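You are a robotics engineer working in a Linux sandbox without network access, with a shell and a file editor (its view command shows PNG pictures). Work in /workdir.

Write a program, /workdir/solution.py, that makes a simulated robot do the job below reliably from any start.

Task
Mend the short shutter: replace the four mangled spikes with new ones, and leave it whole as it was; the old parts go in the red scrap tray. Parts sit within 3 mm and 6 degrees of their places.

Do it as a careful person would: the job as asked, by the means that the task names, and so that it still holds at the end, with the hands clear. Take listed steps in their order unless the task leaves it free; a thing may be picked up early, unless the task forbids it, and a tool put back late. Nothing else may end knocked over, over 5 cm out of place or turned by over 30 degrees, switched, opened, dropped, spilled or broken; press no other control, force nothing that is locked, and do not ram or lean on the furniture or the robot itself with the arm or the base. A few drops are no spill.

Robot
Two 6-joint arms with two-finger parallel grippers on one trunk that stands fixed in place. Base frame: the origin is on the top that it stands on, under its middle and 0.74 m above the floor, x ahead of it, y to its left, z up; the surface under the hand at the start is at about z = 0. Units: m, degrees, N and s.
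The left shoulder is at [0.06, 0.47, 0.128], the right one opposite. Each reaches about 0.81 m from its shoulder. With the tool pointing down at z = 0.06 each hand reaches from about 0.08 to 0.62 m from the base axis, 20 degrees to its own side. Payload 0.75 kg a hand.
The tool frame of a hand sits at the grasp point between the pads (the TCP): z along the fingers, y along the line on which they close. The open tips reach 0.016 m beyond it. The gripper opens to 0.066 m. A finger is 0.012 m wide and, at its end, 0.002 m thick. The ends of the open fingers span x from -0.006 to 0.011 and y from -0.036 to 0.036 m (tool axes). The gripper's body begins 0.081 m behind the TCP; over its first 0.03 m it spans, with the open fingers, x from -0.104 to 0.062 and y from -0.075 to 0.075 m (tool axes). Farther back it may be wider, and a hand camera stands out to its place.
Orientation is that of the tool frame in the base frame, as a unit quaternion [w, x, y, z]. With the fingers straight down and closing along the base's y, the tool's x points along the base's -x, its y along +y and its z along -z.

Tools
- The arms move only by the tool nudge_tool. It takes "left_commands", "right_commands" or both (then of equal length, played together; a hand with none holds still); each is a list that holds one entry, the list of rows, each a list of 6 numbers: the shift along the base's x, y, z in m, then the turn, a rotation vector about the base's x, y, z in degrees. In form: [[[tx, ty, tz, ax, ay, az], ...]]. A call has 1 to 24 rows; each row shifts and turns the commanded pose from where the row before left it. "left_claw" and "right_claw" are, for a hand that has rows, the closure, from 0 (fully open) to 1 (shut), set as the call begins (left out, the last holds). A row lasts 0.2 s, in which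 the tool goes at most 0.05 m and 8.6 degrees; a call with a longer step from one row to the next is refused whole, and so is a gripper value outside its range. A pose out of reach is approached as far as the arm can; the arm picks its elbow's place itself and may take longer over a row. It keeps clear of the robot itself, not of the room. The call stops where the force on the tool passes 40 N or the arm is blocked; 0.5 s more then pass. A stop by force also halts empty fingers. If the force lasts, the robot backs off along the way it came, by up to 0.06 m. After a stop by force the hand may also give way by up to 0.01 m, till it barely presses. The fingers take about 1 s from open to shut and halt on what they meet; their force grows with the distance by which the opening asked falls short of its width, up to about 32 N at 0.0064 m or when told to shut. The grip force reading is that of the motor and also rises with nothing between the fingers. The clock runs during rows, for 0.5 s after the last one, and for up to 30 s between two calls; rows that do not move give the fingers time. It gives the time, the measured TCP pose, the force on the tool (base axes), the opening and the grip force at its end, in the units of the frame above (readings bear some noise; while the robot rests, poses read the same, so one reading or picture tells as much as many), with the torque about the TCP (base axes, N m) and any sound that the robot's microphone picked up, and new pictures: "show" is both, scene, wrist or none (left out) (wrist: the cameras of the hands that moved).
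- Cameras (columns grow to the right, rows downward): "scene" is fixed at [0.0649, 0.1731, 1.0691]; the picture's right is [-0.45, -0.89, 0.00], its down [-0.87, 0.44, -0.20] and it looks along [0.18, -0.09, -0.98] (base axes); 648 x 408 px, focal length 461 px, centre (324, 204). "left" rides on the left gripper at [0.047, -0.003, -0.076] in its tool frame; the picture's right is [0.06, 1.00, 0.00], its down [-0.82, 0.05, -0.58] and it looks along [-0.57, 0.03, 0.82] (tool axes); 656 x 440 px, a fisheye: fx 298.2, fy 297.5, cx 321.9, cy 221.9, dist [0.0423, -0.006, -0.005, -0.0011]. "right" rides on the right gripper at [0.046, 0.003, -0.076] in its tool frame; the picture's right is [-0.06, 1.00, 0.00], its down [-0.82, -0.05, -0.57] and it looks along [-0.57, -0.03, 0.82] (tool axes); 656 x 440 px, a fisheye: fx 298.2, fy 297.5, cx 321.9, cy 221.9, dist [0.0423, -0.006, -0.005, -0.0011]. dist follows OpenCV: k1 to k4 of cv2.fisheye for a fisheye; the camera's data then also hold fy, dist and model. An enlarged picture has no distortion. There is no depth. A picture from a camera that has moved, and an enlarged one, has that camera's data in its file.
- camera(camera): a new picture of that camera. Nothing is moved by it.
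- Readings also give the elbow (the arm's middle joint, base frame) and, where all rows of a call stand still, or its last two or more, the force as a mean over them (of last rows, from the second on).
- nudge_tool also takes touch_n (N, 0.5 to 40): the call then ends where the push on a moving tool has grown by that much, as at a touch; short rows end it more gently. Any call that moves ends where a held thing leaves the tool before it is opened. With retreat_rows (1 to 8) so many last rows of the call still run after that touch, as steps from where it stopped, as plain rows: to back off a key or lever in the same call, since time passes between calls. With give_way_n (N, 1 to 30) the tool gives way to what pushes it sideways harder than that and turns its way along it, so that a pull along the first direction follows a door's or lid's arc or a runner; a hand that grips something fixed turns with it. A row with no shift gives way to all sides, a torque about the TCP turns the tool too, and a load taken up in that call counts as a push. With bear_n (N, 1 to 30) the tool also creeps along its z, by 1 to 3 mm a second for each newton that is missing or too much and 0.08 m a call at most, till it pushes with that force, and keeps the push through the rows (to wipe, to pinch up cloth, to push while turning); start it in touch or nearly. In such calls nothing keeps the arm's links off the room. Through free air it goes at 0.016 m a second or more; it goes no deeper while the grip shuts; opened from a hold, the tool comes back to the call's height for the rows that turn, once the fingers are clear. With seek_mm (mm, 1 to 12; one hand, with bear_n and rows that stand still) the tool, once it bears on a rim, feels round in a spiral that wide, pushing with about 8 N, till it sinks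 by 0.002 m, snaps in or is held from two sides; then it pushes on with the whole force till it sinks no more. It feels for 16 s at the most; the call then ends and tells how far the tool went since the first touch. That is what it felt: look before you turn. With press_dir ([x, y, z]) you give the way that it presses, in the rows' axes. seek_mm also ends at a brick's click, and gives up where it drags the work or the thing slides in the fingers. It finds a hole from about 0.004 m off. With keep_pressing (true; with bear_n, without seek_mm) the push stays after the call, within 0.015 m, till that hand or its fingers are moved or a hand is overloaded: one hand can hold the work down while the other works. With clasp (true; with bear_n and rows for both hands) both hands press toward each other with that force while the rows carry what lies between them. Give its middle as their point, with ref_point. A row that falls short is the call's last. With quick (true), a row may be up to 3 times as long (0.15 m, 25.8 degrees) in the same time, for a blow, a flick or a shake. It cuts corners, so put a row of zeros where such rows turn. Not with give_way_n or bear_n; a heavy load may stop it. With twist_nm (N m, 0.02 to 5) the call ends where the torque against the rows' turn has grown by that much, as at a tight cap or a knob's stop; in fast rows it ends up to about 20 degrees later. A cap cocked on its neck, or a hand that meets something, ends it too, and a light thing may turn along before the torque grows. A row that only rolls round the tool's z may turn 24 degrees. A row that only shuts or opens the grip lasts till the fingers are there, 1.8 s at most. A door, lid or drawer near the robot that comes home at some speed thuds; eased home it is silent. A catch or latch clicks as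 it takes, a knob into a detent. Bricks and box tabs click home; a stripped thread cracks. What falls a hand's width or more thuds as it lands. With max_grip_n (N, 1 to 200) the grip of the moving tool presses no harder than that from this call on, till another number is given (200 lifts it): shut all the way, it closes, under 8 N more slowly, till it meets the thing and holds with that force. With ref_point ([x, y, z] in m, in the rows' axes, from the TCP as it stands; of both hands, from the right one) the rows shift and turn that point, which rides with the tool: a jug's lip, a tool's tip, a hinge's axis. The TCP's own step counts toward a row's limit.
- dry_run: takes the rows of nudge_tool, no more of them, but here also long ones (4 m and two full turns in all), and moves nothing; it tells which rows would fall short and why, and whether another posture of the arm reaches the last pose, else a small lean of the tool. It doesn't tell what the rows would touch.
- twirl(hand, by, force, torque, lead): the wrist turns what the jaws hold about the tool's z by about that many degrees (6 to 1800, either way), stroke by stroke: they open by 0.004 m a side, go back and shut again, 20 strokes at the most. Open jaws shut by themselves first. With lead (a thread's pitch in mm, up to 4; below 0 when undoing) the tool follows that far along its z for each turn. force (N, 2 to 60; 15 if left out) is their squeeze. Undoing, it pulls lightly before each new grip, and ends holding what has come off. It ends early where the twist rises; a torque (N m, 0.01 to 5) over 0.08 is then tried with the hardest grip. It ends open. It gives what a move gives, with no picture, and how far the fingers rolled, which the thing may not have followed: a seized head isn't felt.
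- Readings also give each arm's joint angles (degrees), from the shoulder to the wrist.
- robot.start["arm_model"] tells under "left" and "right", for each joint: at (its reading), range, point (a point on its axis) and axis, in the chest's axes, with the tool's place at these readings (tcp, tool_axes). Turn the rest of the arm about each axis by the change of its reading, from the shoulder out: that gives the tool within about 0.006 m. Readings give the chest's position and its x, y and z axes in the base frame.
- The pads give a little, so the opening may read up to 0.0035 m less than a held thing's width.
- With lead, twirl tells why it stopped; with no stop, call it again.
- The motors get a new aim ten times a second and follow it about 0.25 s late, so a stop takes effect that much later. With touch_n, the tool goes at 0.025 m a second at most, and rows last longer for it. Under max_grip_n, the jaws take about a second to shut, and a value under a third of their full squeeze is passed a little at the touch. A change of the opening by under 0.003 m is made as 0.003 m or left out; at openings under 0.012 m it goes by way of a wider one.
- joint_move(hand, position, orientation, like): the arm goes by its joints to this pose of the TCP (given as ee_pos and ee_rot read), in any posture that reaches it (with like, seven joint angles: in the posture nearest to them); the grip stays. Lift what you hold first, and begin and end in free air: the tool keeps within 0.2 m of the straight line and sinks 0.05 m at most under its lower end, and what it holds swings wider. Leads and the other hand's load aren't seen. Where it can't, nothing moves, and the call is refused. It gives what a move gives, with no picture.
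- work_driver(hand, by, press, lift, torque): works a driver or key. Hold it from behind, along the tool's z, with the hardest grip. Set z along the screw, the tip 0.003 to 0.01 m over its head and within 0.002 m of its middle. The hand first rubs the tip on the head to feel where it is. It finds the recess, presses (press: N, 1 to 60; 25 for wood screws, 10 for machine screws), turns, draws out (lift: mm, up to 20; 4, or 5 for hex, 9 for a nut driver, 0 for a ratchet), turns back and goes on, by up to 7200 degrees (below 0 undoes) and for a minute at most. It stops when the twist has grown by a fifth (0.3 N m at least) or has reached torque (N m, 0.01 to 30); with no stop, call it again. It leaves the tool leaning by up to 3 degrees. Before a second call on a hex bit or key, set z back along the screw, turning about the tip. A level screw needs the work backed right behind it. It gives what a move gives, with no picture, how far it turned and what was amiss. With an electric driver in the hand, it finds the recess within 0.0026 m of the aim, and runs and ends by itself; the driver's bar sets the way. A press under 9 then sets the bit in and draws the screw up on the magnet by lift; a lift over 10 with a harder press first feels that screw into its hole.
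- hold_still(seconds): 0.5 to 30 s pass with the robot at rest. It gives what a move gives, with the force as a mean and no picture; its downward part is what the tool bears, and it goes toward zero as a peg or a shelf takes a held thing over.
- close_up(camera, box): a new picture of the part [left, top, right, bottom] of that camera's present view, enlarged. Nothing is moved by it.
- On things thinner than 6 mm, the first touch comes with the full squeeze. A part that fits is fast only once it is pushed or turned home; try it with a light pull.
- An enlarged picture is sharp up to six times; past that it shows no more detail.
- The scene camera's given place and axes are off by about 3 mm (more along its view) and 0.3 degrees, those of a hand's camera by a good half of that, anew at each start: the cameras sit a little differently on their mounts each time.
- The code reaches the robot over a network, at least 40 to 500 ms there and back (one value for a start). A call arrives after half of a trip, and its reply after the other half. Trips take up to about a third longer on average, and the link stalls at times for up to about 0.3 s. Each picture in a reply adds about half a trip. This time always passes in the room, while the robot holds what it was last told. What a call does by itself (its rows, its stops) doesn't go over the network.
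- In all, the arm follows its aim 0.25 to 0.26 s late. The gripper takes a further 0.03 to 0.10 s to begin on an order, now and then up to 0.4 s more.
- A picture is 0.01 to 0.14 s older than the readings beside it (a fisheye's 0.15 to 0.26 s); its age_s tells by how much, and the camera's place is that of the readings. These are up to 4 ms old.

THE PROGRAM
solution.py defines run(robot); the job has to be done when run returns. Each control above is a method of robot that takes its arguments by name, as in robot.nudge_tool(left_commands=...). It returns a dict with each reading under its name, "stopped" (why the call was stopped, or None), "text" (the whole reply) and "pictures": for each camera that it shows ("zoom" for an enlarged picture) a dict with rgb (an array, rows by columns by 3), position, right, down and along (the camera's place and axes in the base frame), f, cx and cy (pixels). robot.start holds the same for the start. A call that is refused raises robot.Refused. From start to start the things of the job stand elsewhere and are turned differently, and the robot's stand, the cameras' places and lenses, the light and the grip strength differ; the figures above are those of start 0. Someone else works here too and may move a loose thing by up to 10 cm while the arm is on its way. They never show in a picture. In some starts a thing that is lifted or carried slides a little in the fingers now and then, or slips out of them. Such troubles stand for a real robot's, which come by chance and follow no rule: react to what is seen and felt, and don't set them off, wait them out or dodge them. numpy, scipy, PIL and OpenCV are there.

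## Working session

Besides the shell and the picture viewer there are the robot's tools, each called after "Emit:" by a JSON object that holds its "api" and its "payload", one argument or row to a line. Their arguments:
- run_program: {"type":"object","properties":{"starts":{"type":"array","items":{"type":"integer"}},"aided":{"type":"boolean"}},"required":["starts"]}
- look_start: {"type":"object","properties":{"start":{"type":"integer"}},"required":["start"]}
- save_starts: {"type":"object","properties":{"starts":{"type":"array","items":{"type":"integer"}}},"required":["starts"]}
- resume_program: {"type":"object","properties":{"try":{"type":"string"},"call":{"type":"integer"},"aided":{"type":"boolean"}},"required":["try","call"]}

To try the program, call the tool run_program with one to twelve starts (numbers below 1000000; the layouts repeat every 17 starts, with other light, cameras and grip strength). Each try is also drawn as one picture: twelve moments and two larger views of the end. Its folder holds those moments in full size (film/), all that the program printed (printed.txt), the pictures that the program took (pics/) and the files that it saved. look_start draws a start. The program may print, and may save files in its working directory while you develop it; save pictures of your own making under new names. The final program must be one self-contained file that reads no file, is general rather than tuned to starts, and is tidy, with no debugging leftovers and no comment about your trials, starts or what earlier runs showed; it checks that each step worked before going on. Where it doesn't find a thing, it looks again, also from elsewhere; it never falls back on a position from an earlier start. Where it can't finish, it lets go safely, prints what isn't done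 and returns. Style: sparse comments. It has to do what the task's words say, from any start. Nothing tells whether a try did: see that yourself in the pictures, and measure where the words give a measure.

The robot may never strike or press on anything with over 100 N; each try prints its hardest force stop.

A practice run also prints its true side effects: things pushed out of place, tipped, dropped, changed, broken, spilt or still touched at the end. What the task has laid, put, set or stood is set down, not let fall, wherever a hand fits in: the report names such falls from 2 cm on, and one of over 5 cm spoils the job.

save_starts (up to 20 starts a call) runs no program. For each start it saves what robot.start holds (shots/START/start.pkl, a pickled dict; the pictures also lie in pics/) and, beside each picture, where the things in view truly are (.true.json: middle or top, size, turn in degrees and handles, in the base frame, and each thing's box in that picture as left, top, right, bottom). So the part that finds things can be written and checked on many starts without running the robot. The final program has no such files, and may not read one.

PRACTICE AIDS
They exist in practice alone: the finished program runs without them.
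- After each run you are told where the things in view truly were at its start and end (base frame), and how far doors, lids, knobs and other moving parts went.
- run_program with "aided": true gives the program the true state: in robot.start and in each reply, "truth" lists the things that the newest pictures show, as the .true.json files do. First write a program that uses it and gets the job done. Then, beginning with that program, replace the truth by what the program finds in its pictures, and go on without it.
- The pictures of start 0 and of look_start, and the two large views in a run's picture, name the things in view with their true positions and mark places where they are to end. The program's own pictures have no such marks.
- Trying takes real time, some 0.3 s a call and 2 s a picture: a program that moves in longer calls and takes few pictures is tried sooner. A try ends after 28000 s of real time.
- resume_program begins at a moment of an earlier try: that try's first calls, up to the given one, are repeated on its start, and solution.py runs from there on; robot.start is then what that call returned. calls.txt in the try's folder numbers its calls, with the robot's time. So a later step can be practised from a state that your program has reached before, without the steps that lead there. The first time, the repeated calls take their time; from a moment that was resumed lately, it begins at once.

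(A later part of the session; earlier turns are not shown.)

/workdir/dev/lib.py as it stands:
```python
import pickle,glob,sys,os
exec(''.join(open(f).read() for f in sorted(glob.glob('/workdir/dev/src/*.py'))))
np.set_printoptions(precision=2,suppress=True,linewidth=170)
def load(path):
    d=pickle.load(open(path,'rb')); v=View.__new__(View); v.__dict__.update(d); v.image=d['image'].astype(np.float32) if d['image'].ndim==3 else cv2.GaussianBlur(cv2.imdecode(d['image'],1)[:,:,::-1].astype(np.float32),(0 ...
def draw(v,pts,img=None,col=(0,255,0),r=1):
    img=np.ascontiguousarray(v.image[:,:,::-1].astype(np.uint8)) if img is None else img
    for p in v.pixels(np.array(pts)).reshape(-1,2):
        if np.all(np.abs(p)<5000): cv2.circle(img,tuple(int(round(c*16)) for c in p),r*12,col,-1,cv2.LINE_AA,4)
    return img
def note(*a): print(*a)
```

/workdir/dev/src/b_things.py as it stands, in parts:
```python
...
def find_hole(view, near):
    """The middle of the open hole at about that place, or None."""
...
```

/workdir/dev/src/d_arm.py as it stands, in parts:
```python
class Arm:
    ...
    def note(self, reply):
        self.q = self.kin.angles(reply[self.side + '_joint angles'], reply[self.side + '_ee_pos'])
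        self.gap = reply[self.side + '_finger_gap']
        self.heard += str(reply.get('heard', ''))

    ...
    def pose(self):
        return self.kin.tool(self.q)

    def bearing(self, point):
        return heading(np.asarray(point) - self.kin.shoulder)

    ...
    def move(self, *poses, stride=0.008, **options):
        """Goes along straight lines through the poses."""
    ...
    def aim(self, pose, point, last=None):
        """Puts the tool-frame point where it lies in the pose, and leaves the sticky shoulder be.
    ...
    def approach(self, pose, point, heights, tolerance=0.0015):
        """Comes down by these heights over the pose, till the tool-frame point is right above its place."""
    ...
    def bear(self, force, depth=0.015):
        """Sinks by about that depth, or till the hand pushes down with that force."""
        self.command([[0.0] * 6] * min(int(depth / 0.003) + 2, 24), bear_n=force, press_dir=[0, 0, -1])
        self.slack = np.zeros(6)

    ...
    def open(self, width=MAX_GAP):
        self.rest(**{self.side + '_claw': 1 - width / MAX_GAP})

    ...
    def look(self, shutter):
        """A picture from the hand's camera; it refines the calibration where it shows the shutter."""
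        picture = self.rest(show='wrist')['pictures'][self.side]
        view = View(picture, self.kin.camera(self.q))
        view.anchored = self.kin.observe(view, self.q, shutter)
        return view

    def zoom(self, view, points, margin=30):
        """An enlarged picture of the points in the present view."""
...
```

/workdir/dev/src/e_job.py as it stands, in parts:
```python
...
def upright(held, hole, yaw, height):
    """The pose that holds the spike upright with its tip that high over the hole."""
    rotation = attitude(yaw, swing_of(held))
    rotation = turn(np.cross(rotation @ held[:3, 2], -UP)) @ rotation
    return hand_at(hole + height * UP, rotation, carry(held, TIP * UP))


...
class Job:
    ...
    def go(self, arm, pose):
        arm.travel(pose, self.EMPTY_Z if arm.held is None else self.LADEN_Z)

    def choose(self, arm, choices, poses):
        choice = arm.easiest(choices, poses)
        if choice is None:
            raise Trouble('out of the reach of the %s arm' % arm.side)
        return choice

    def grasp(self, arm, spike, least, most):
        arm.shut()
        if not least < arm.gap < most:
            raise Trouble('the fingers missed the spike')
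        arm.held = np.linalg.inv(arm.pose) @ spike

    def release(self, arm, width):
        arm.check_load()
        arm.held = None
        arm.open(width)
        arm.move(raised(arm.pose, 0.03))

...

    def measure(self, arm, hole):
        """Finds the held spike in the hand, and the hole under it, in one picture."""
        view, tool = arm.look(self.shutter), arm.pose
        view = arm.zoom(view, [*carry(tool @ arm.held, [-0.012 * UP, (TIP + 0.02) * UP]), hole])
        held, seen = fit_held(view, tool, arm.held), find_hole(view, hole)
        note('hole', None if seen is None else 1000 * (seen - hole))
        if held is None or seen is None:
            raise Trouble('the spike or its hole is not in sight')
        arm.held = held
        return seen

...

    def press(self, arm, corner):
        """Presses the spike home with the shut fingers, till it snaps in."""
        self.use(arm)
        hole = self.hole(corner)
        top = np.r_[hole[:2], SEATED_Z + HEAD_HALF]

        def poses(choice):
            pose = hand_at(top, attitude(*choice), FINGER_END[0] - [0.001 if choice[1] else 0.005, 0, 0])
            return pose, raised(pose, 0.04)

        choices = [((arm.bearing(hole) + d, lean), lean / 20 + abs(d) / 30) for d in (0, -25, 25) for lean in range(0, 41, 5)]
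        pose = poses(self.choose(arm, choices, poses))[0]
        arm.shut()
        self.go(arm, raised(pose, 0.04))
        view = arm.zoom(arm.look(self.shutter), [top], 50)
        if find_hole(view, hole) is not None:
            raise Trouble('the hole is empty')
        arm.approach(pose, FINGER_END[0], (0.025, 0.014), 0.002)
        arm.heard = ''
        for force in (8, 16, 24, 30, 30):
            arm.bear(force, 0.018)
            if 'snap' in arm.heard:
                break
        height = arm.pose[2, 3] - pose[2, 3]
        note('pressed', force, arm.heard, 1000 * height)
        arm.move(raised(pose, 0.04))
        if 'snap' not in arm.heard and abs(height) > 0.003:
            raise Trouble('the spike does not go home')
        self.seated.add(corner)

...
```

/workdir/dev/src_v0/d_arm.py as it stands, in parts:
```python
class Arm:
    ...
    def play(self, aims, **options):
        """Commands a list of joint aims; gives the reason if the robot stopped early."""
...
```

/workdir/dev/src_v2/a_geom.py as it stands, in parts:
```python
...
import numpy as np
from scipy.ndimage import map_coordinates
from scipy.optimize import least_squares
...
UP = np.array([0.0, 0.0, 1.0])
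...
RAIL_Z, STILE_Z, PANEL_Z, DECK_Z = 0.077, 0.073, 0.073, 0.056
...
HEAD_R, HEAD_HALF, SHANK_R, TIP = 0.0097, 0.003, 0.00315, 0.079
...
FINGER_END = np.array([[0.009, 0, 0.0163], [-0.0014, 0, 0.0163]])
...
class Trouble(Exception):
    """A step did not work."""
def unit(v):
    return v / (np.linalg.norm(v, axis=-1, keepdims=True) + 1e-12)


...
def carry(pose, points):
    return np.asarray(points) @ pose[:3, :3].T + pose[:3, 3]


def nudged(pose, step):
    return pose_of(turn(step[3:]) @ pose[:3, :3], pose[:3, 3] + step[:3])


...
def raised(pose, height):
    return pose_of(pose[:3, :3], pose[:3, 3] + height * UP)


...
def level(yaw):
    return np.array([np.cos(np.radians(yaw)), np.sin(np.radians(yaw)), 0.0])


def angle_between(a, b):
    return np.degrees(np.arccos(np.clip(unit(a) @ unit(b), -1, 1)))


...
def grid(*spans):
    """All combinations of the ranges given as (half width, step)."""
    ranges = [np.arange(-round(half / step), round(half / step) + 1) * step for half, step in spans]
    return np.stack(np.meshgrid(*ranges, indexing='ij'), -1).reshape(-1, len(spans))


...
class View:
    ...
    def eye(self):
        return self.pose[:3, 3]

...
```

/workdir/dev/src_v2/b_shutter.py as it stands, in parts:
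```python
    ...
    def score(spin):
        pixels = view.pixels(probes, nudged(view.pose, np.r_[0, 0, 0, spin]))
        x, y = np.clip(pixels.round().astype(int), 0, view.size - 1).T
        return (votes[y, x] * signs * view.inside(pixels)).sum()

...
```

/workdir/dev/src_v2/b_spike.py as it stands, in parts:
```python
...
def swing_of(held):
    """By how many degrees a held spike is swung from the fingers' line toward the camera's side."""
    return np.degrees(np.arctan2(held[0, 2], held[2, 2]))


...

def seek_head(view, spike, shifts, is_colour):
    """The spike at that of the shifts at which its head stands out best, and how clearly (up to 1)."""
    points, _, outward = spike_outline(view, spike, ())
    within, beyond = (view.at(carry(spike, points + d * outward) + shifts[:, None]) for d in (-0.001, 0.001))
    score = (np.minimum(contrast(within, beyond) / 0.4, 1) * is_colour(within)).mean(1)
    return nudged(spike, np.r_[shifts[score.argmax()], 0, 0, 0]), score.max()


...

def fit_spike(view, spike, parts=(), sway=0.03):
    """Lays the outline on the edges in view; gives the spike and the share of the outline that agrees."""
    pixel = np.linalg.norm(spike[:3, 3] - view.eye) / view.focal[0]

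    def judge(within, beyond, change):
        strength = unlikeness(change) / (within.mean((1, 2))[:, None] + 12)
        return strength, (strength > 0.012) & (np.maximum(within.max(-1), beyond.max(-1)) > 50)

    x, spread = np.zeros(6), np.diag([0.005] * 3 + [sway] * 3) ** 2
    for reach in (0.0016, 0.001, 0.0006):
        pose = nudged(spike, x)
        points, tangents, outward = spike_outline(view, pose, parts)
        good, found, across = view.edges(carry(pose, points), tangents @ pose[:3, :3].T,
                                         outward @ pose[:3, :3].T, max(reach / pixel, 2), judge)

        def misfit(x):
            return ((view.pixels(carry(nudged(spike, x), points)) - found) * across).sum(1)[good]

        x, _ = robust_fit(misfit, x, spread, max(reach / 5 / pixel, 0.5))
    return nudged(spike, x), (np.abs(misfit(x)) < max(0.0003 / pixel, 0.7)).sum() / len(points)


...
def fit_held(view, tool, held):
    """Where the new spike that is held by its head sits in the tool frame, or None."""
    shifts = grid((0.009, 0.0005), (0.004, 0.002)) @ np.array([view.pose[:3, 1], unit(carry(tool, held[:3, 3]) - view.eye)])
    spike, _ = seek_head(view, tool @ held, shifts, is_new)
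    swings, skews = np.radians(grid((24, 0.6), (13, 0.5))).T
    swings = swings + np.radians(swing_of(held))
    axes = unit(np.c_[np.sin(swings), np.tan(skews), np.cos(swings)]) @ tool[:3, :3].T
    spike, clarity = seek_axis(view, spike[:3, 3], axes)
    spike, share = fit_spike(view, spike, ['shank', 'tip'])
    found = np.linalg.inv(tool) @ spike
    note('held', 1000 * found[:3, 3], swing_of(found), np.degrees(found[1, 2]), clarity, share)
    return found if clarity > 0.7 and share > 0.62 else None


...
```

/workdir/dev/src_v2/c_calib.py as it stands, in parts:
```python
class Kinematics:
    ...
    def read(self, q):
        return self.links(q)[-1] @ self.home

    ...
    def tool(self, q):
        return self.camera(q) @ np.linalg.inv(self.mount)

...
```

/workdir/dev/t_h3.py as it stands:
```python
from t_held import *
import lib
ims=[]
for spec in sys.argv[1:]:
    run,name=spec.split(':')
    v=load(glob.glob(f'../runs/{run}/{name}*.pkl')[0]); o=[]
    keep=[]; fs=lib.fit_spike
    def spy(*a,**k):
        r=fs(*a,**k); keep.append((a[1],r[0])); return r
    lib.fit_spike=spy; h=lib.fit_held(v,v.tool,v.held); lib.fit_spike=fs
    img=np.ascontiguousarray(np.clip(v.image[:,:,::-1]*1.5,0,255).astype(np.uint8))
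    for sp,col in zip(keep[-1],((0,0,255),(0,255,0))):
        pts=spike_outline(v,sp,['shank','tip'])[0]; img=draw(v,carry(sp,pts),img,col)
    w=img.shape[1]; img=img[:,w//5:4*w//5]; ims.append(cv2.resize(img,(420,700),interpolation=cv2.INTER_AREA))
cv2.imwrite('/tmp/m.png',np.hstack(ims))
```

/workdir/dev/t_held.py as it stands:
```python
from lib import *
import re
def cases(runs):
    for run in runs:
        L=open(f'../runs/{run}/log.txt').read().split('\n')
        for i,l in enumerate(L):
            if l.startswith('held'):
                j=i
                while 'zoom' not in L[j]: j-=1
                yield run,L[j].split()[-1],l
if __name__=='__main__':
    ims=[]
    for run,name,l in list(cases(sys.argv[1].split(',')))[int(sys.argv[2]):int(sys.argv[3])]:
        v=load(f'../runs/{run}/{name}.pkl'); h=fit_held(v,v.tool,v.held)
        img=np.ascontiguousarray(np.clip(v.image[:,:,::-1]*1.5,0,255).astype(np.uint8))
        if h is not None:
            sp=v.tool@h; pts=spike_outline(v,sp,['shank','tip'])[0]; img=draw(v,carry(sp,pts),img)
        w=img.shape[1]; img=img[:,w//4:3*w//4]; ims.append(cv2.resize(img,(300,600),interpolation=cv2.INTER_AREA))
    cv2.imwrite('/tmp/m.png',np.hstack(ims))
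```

View /tmp/m.png

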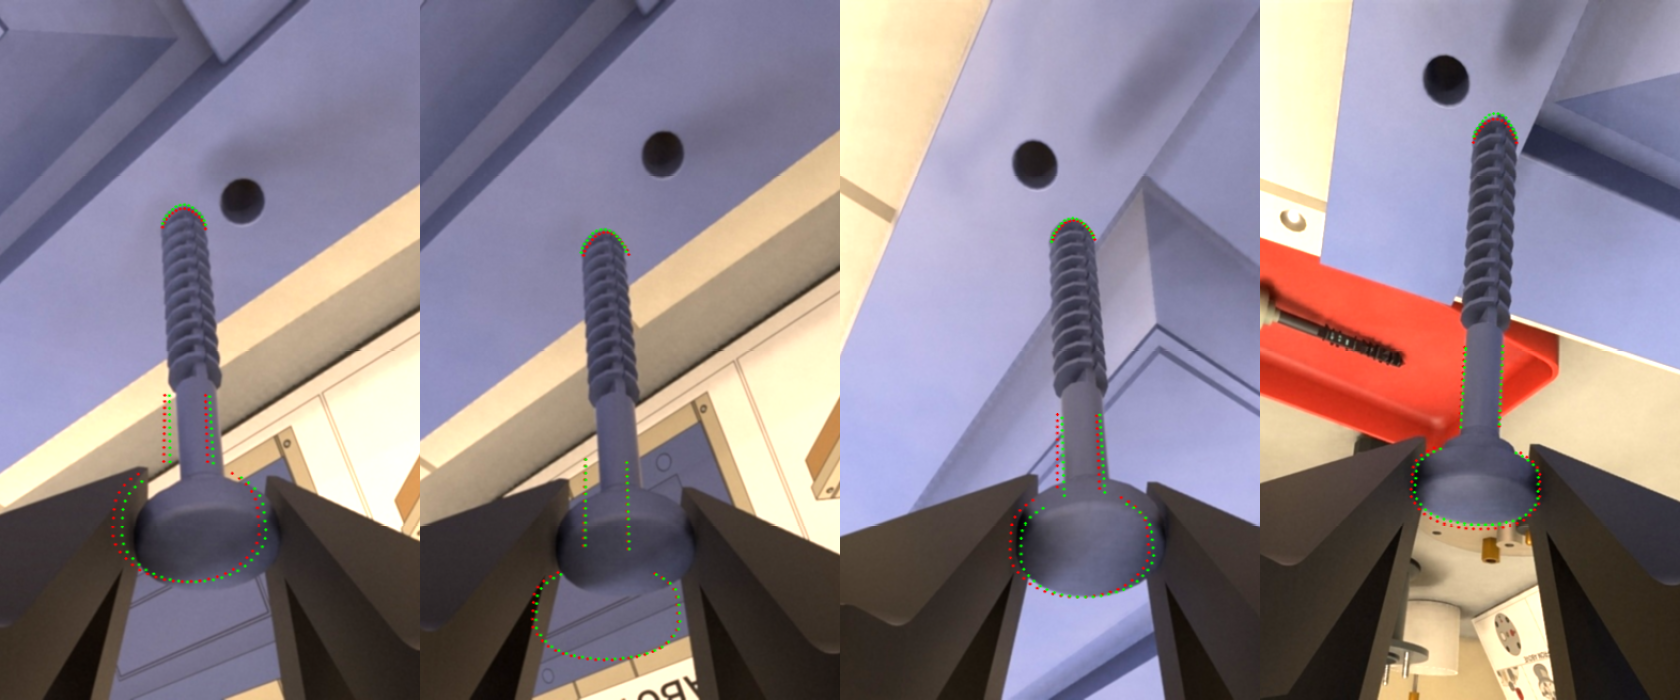

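```bash
cd /workdir/dev && python3 - <<'E'
def sub(f,a,b):
    s=open(f).read(); assert s.count(a)==1,(f,a,s.count(a)); open(f,'w').write(s.replace(a,b))
f='src/b_spike.py'
sub(f,'''def seek_head(view, spike, shifts, is_colour):
    """The spike at that of the shifts at which its head stands out best, and how clearly (up to 1)."""''','''def seek_head(view, spike, shifts, is_colour, doubts=0.0):
    """The spike at that of the shifts at which its head stands out best, and how clearly (up to 1)."""''')
sub(f,'''    return nudged(spike, np.r_[shifts[score.argmax()], 0, 0, 0]), score.max()''','''    best = (score - doubts).argmax()
    return nudged(spike, np.r_[shifts[best], 0, 0, 0]), score[best]''')
sub(f,'''def fit_spike(view, spike, parts=(), sway=0.03):''','''def fit_spike(view, spike, parts=(), play=0.005 * np.eye(3), sway=0.03):''')
sub(f,'''    x, spread = np.zeros(6), np.diag([0.005] * 3 + [sway] * 3) ** 2
''','''    x, spread = np.zeros(6), block_diag(play.T @ play, sway ** 2 * np.eye(3))
''')
sub('src/a_geom.py','from scipy.ndimage','from scipy.linalg import block_diag\nfrom scipy.ndimage')
sub(f,'''    shifts = grid((0.009, 0.0005), (0.004, 0.002)) @ np.array([view.pose[:3, 1], unit(carry(tool, held[:3, 3]) - view.eye)])
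    spike, _ = seek_head(view, tool @ held, shifts, is_new)
''','''    spike, across = tool @ held, tool[:3, 1]
    ways = np.array([spike[:3, 2], np.cross(across, spike[:3, 2]), across])
    slides = grid((0.009, 0.0005), (0.003, 0.001), (0.0005, 0.0005))
    spike, _ = seek_head(view, spike, slides @ ways, is_new, np.linalg.norm(slides * [15, 30, 0], axis=1))
''')
sub(f,'''    spike, share = fit_spike(view, spike, ['shank', 'tip'])
''','''    spike, share = fit_spike(view, spike, ['shank', 'tip'], ways * [[0.001], [0.0003], [0.0005]])
''')
sub('src/e_job.py','''        arm.held = np.linalg.inv(arm.pose) @ spike
''','''        arm.held = np.linalg.inv(arm.pose) @ spike
        arm.held[1, 3] = 0
''')
E
cat > t_held2.py <<'E'
from t_held import *
import lib
runs=[os.path.basename(p) for pat in sys.argv[1].split(',') for p in sorted(glob.glob('../runs/'+pat))]
for run,name,l in cases(runs):
    v=load(f'../runs/{run}/{name}.pkl'); o=[]; v.held[1,3]=0
    lib.note=lambda *a:o.append(a); h=fit_held(v,v.tool,v.held); a=o[-1]
    d=a[1]-1000*v.held[:3,3]; ax=v.held[:3,2]; pe=np.cross([0,1,0],ax)
    if len(sys.argv)<3 or h is None or np.linalg.norm(d)>float(sys.argv[2]) or a[-1]<0.7:
        print(run,name[:4],'slide %5.1f perp %5.1f y %4.1f dswing %5.1f'%(d@ax,d@pe,d[1],a[2]-swing_of(v.held)),*['%.2f'%x for x in a[3:]],'' if h is not None else 'NONE')
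E
python3 t_held2.py '015*,014*,013*'
```

```text
015_start101 v014 slide   0.5 perp  -0.1 y  0.2 dswing  -2.6 0.47 1.00 0.70 
015_start101 v021 slide  -1.2 perp  -0.8 y  0.1 dswing  -0.8 0.29 1.00 0.76 
015_start101 v025 slide   0.7 perp  -0.1 y  0.4 dswing  -1.9 -1.59 1.00 0.69 
015_start101 v038 slide   0.8 perp  -0.4 y  0.3 dswing  -1.9 -1.78 0.99 0.84 
015_start101 v049 slide   0.8 perp  -0.4 y  0.3 dswing  -1.2 -0.10 0.99 0.82 
015_start203 v014 slide   0.6 perp  -0.0 y  0.3 dswing  -1.9 0.56 0.99 0.71 
015_start203 v021 slide  -1.7 perp  -0.4 y -0.0 dswing  -2.4 -0.13 1.00 0.79 
015_start203 v025 slide   0.7 perp  -0.2 y  0.3 dswing  -2.4 -1.00 0.99 0.78 
015_start203 v038 slide   0.7 perp  -0.2 y  0.2 dswing  -1.7 1.40 1.00 0.78 
015_start203 v049 slide   0.9 perp  -0.4 y  0.3 dswing  -1.7 -0.97 0.99 0.80 
015_start305 v014 slide   0.5 perp  -0.1 y  0.2 dswing  -2.5 0.65 0.99 0.70 
015_start305 v021 slide  -2.0 perp  -0.7 y  0.0 dswing  -1.3 -0.02 1.00 0.79 
015_start305 v025 slide   0.7 perp  -0.1 y  0.3 dswing  -2.4 -0.93 1.00 0.69 
015_start305 v038 slide   1.4 perp  -1.9 y  0.1 dswing   0.0 3.77 1.00 0.74 
015_start305 v049 slide   0.4 perp  -0.1 y  0.1 dswing  -2.1 2.77 1.00 0.79 
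015_start407 v015 slide   0.5 perp  -0.1 y  0.4 dswing  -1.9 -0.05 1.00 0.71 
015_start407 v022 slide  -1.6 perp  -0.2 y  0.1 dswing  -1.3 -0.00 1.00 0.78 
015_start407 v026 slide   0.7 perp  -0.1 y  0.4 dswing  -2.5 -0.37 1.00 0.68 
015_start407 v039 slide   0.7 perp  -0.3 y  0.2 dswing  -1.5 3.61 1.00 0.79 
015_start407 v050 slide   0.7 perp  -0.3 y  0.3 dswing  -1.3 -0.76 0.99 0.79 
015_start509 v014 slide   0.4 perp   0.0 y  0.4 dswing  -2.4 -0.64 0.99 0.67 
015_start509 v021 slide  -1.2 perp  -0.1 y  0.1 dswing  -0.9 0.38 1.00 0.78 
015_start509 v025 slide   0.5 perp  -0.0 y  0.4 dswing  -2.2 -0.01 0.99 0.68 
015_start509 v038 slide   0.8 perp  -0.1 y  0.2 dswing  -1.9 3.16 0.99 0.78 
015_start509 v050 slide   0.5 perp  -0.3 y  0.1 dswing  -1.0 1.81 1.00 0.84 
015_start611 v014 slide   0.5 perp   0.0 y  0.5 dswing  -2.8 -1.20 0.99 0.68 
015_start611 v021 slide  -1.9 perp  -0.3 y  0.1 dswing  -0.4 -0.44 1.00 0.79 
015_start611 v025 slide   0.5 perp  -0.1 y  0.3 dswing  -2.3 -4.96 1.00 0.70 
015_start611 v027 slide   0.5 perp  -0.0 y  0.3 dswing  -2.4 -5.00 0.99 0.75 
015_start611 v040 slide   0.7 perp  -0.3 y  0.5 dswing  -1.0 -4.79 0.96 0.77 
015_start611 v042 slide   0.7 perp  -0.3 y  0.6 dswing  -1.0 -4.78 0.99 0.77 
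015_start611 v044 slide   0.6 perp  -0.2 y  0.6 dswing  -1.0 -4.80 0.98 0.81 
015_start611 v046 slide   0.6 perp  -0.2 y  0.6 dswing  -1.0 -4.78 0.98 0.78 
015_start611 v048 slide   0.6 perp  -0.1 y  0.6 dswing  -1.0 -4.77 0.99 0.78 
015_start713 v014 slide   0.9 perp  -0.1 y  0.2 dswing  -2.2 0.13 1.00 0.70 
015_start713 v021 slide  -1.6 perp  -0.0 y  0.1 dswing  -0.9 -0.54 1.00 0.80 
015_start713 v025 slide   1.0 perp  -0.1 y  0.4 dswing  -2.4 -0.85 0.98 0.70 
015_start713 v038 slide   1.1 perp  -0.2 y  0.4 dswing  -1.6 -1.53 0.98 0.76 
015_start713 v049 slide   0.4 perp   0.4 y  0.2 dswing  -2.4 -4.40 0.99 0.83 
015_start815 v014 slide   0.5 perp  -0.0 y  0.4 dswing  -2.2 -0.14 1.00 0.68 
015_start815 v021 slide  -1.5 perp  -0.3 y -0.1 dswing  -1.3 -0.34 1.00 0.75 
015_start815 v025 slide   0.6 perp   0.0 y  0.2 dswing  -2.1 -4.45 1.00 0.70 
015_start815 v038 slide  -0.5 perp  -2.1 y  0.3 dswing   0.5 -0.43 1.00 0.78 
015_start815 v049 slide   0.4 perp  -0.0 y  0.2 dswing  -2.1 -4.74 0.97 0.74 
014_start20 v014 slide   0.5 perp  -0.2 y  0.4 dswing  -2.0 -3.19 0.98 0.79 
014_start20 v021 slide   0.5 perp  -0.2 y  0.3 dswing  -2.9 -2.41 0.99 0.71 
014_start20 v034 slide   0.6 perp  -0.3 y  0.4 dswing  -1.5 -0.43 0.97 0.82 
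014_start20 v045 slide  -0.6 perp   0.1 y  0.2 dswing  -2.4 -3.87 0.98 0.71 
014_start22 v014 slide   0.8 perp  -0.3 y  0.5 dswing  -1.9 -1.17 0.99 0.82 
014_start22 v021 slide   0.9 perp  -0.0 y  0.3 dswing  -2.0 0.90 0.99 0.73 
014_start22 v034 slide   1.0 perp  -0.2 y  0.3 dswing  -2.4 1.79 0.97 0.77 
014_start22 v045 slide   0.7 perp  -0.3 y  0.3 dswing  -1.5 2.35 0.99 0.80 
014_start24 v014 slide   0.1 perp  -0.2 y  0.2 dswing  -1.5 -0.03 0.98 0.78 
014_start24 v021 slide   0.4 perp  -0.3 y  0.2 dswing  -2.0 -0.80 0.92 0.71 
014_start24 v034 slide   0.3 perp  -0.1 y  0.3 dswing  -1.5 -0.20 0.97 0.76 
014_start24 v045 slide   0.4 perp  -0.2 y  0.3 dswing  -1.7 -0.36 0.98 0.84 
014_start28 v014 slide   0.6 perp   0.0 y  0.4 dswing  -2.4 2.36 0.96 0.73 
014_start28 v021 slide  -2.5 perp   0.7 y  0.1 dswing  -6.1 -0.29 1.00 0.68 
014_start28 v025 slide   1.0 perp  -0.0 y  0.4 dswing  -1.9 0.87 0.99 0.76 
014_start28 v038 slide   0.7 perp  -0.4 y  0.3 dswing  -1.8 1.04 0.98 0.80 
014_start28 v049 slide   0.3 perp  -0.2 y  0.3 dswing  -1.3 -2.54 0.99 0.75 
014_start30 v014 slide   0.9 perp   0.3 y  0.2 dswing  -1.4 -0.65 0.95 0.77 
014_start31 v014 slide   0.3 perp  -0.1 y  0.3 dswing  -1.7 0.43 0.93 0.76 
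014_start31 v023 slide  -1.9 perp   0.3 y  0.3 dswing  -4.0 -1.31 0.95 0.78 
014_start31 v036 slide   0.6 perp  -0.2 y  0.2 dswing  -2.0 1.61 0.98 0.81 
014_start31 v038 slide  -0.1 perp   0.0 y  0.3 dswing   1.4 0.26 0.99 0.79 
014_start31 v049 slide   0.4 perp  -0.3 y  0.2 dswing  -1.6 0.79 0.99 0.85 
014_start32 v014 slide  -0.8 perp  -0.0 y  0.6 dswing  -8.2 7.98 0.75 0.58 NONE
014_start32 v016 slide   0.1 perp  -0.0 y  0.4 dswing  -0.1 8.21 1.00 0.79 
014_start32 v023 slide   0.7 perp  -0.1 y  0.1 dswing  -2.6 0.96 0.99 0.77 
014_start32 v036 slide   0.5 perp  -0.2 y  0.2 dswing  -2.3 -0.08 1.00 0.74 
014_start32 v049 slide   1.2 perp  -0.1 y  0.3 dswing  -1.0 -0.74 1.00 0.76 
014_start33 v014 slide   0.8 perp  -0.0 y  0.3 dswing  -2.6 1.40 1.00 0.70 
013_start1 v014 slide   0.8 perp  -0.3 y  0.1 dswing  -3.1 1.81 0.92 0.83 
013_start1 v021 slide   0.9 perp  -0.3 y  0.2 dswing  -2.1 0.35 0.95 0.88 
013_start1 v034 slide   0.9 perp  -0.1 y  0.4 dswing  -2.0 -0.35 0.95 0.81 
013_start1 v045 slide   0.3 perp  -0.3 y  0.4 dswing  -1.6 -2.84 0.96 0.89 
013_start12 v014 slide   0.6 perp  -0.2 y  0.3 dswing  -2.2 0.55 0.91 0.78 
013_start12 v021 slide  -1.3 perp  -0.4 y  0.1 dswing  -5.8 0.21 1.00 0.84 
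013_start12 v025 slide   0.7 perp  -0.3 y  0.3 dswing  -1.5 -0.26 0.91 0.81 
013_start12 v038 slide   1.0 perp  -0.2 y  0.3 dswing  -2.0 0.64 0.95 0.79 
013_start12 v049 slide   0.7 perp  -0.3 y  0.3 dswing  -1.8 -4.75 0.98 0.77 
013_start2 v014 slide   0.6 perp  -0.1 y  0.3 dswing  -1.8 -0.22 0.97 0.78 
013_start2 v021 slide   0.9 perp  -0.1 y  0.4 dswing  -2.1 1.68 0.98 0.84 
013_start2 v034 slide   1.1 perp  -0.3 y  0.2 dswing  -2.0 0.89 0.99 0.76 
013_start2 v045 slide   0.9 perp  -0.1 y  0.5 dswing  -2.0 -4.25 0.99 0.75 
013_start4 v014 slide   0.5 perp  -0.0 y  0.4 dswing  -2.2 -7.75 0.98 0.74 
013_start4 v016 slide   0.5 perp  -0.0 y  0.3 dswing  -2.1 -7.74 0.97 0.75 
013_start4 v018 slide   0.5 perp   0.0 y  0.4 dswing  -2.3 -7.84 0.97 0.74 
013_start4 v020 slide   0.4 perp  -0.1 y  0.4 dswing  -2.1 -7.81 0.98 0.76 
013_start4 v022 slide   0.4 perp  -0.0 y  0.4 dswing  -2.2 -7.85 0.97 0.79 
013_start4 v024 slide  -0.1 perp  -1.0 y  0.4 dswing   5.6 -7.92 0.98 0.78 
013_start6 v014 slide   0.4 perp  -0.2 y  0.4 dswing  -2.2 1.16 1.00 0.82 
013_start6 v021 slide   1.0 perp  -0.2 y  0.3 dswing  -3.0 0.61 0.99 0.73 
013_start6 v034 slide   0.4 perp  -0.2 y  0.3 dswing  -1.2 -0.06 0.99 0.73 
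013_start6 v045 slide   0.7 perp  -0.0 y  0.2 dswing  -1.3 -3.87 0.99 0.79 
013_start9 v014 slide   0.4 perp  -0.1 y  0.1 dswing  -2.2 0.10 0.98 0.74 
013_start9 v026 slide   0.4 perp  -0.2 y  0.4 dswing  -2.4 -2.05 0.94 0.67 
013_start9 v039 slide   0.4 perp  -0.3 y  0.3 dswing  -2.5 0.31 0.98 0.77 
013_start9 v050 slide   0.5 perp  -0.5 y  0.2 dswing  -1.5 0.91 0.99 0.81 
```

```bash
cd /workdir/dev && sed -i 's/v=load(glob.glob(f.*/&\n    v.held[1,3]=0/' t_h3.py && python3 t_h3.py 014_start32:v014 014_start32:v016 015_start305:v038 015_start815:v038; grep -n -B22 -A3 "v038_z" ../runs/015_start305/log.txt | cut -c1-130
```

```text
held [1.28 0.62 2.74] 20.88570781238278 7.979151543148967 0.7484187 0.581081081081081
held [2.06 0.4  0.82] 25.88161017321264 8.209957705673702 1.0 0.7922077922077922
held [3.68 0.08 6.49] 25.698115105944737 3.7674734365900937 0.99906594 0.7368421052631579
held [2.13 0.28 5.54] 25.17761089481968 -0.4258586011025889 0.9999975 0.7792207792207793
294-    191 r t 354.30 n 1 p [ 261.2 -323.6   31.2] yaw -15 ln 9.8 F [-0.6, -1.0, 3.4] g 0.02   
295-    192 r t 355.80 n 4 p [ 262.6 -322.6   57.4] yaw -15 ln 9.7 F [1.2, -0.8, -9.3] g 0.02   
296-== fetch 25
297-== park right
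298-    193 r t 360.00 n 17 p [ 300.3 -501.3  278.6] yaw 0 ln 4.0 F [-8.2, 2.8, -10.1] g 0.02   
299-    194 l t 361.10 n 1 p [301.3 498.9 291.8] yaw -0 ln 5.5 F [-2.2, 0.8, -1.8] g 0.04   
300-    195 l t 365.30 n 17 p [233.2 307.4 131.8] yaw -82 ln 25.1 F [1.7, 1.3, 6.7] g 0.04   
301-    196 l t 366.20 n 1 p [233.2 307.1 131. ] yaw -82 ln 25.2 F [-0.3, 1.3, 6.3] g 0.04   
302-  look v035_l True 358 0.96 [-0.67 -0.77 -0.68 -0.14 -0.15  0.06] 2.11
303-  zoom v036_z
304-standing [ 1.91 -0.51  0.45] 1.00 1.00
305-    198 l t 368.20 n 4 p [239.9 305.3 108.1] yaw -84 ln 24.3 F [-1.7, -0.2, 6.0] g 0.04   
306-    199 l t 369.50 n 3 p [238.4 304.   96.5] yaw -83 ln 24.4 F [3.9, 1.0, 6.3] g 0.04   
307-    200 l t 370.60 n 2 p [237.2 303.5  90.6] yaw -83 ln 24.9 F [3.1, -1.4, 5.4] g 0.04   
308-approached [-1.09 -0.53  0.91] [ 0.07 -1.31  0.7 ] [ 24.73 -24.57 145.58  31.52  50.08 -75.6 ]
309-    201 l t 371.80 n 1 p [237.1 302.9  89.5] yaw -83 ln 25.0 F [7.2, 0.3, 5.9] g 0.02   
310-    202 l t 373.10 n 3 p [238.8 302.7 112.1] yaw -82 ln 25.3 F [2.4, -0.2, -10.6] g 0.02   
311-    203 l t 374.60 n 4 p [240.1 304.9 139.5] yaw -82 ln 25.0 F [1.5, -2.3, -8.4] g 0.02   
312-== insert left (1, 1)
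313-    204 l t 378.20 n 14 p [432.  130.4 181.6] yaw -41 ln 24.6 F [-3.3, 3.8, 1.9] g 0.02   
314-    205 l t 379.00 n 1 p [432.1 130.3 181.4] yaw -41 ln 24.6 F [-3.2, 3.4, 2.0] g 0.02   
315-  look v037_l True 293 0.90 [-0.98 -0.2   0.2   0.01 -0.16  0.09] 4.70
316:  zoom v038_z
317-held [3.81 0.07 6.28] 25.63 3.77 1.00 0.71
318-hole [ 0.35 -0.02 -0.  ]
319-    207 l t 381.00 n 3 p [445.7 143.  178.9] yaw -40 ln 25.1 F [1.9, -1.9, 5.5] g 0.02   
```

View /tmp/m.png

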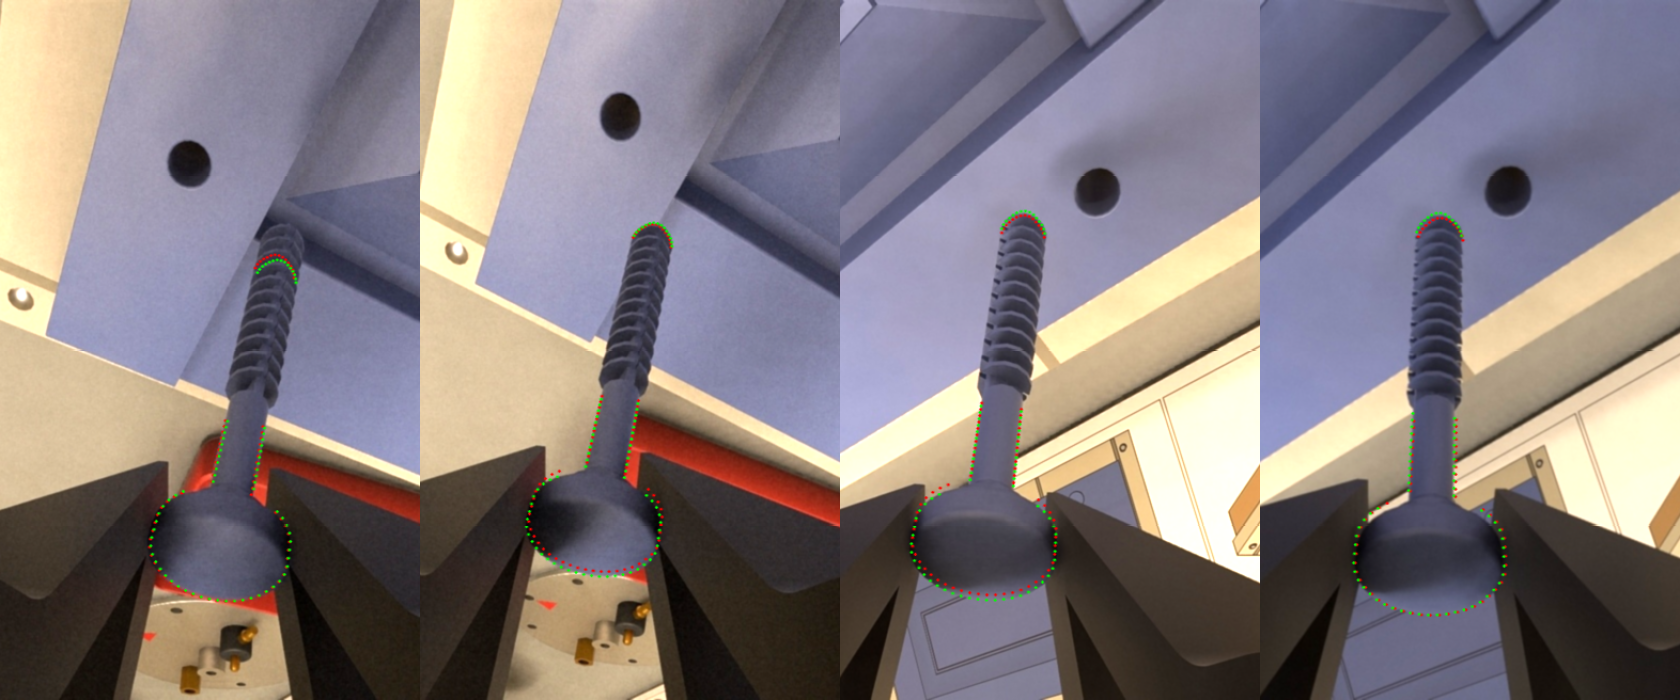

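```bash
cd /workdir/dev && python3 - <<'E'
def sub(f,a,b):
    s=open(f).read(); assert s.count(a)==1,(f,a,s.count(a)); open(f,'w').write(s.replace(a,b))
sub('src/b_spike.py','clarity > 0.7 and share > 0.62','clarity > 0.87 and share > 0.58')
f='src/e_job.py'
s=open(f).read()
i,j=s.index('    def measure(self'),s.index('    def press(self')
s=s[:i]+'''    def measure(self, arm, hole, yaw):
        """Finds the held spike in the hand, and the hole under it, in one picture."""
        inward = level(yaw + 90) * np.sign(level(yaw + 90) @ (self.shutter[:3, 3] - hole))
        for k, (aside, ahead) in enumerate(((12, 0), (12, 0), (-12, 0), (0, -14), (20, 10), (-20, -10), (12, 0))):
            pose = upright(arm.held, hole + (aside * inward + ahead * level(yaw)) / 1000, yaw, 0.03 + 0.002 * k)
            arm.move(pose) if k else self.go(arm, pose)
            view, tool = arm.look(self.shutter), arm.pose
            view = arm.zoom(view, [*carry(tool @ arm.held, [-0.012 * UP, (TIP + 0.02) * UP]), hole])
            held, seen = fit_held(view, tool, arm.held), find_hole(view, hole)
            note('hole', None if seen is None else 1000 * (seen - hole))
            arm.held = arm.held if held is None else held
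            if held is not None and seen is not None and angle_between((tool @ held)[:3, 2], -UP) < 10:
                return seen
        raise Trouble('the spike or its hole is not in sight')

    def insert(self, arm, corner):
        """Guides the held spike down into the hole and lets it go."""
        hole = self.hole(corner)
        yaw = self.choose(arm, [(arm.bearing(hole) + d, (d / 60) ** 2) for d in (0, -25, 25, -50, 50)],
                          lambda yaw: [upright(arm.held, hole, yaw, height) for height in (0.03, -0.065)])
        hole = self.measure(arm, hole, yaw)
        pose, tip = upright(arm.held, hole, yaw, 0), carry(arm.held, TIP * UP)
        full = min(carry(pose, FINGER_END)[:, 2].min() - RAIL_Z - 0.004, 0.066)

        def depth():
            return RAIL_Z - carry(arm.pose, tip)[2]

        arm.approach(pose, tip, (0.022, 0.013, 0.006))
        arm.aim(raised(pose, -0.006), tip)
        arm.bear(4, 0.012)
        note('depth', 1000 * (carry(arm.pose, tip) - hole))
        if depth() < 0.01:
            raise Trouble('the spike missed the hole')
        arm.move(raised(pose, -depth() - 0.015), stride=0.005)
        for _ in range(4):
            before = depth()
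            note('depth', 1000 * (carry(arm.pose, tip) - hole))
            if before < full - 0.005:
                arm.move(raised(arm.pose, max(before - full, -0.02)), stride=0.005)
            if depth() < before + 0.001:
                break
        if depth() < 0.045:
            raise Trouble('the spike does not go in')
        self.release(arm, 0.03)

'''+s[j:]
open(f,'w').write(s)
E
sh build.sh
```

```text
(no output)
```

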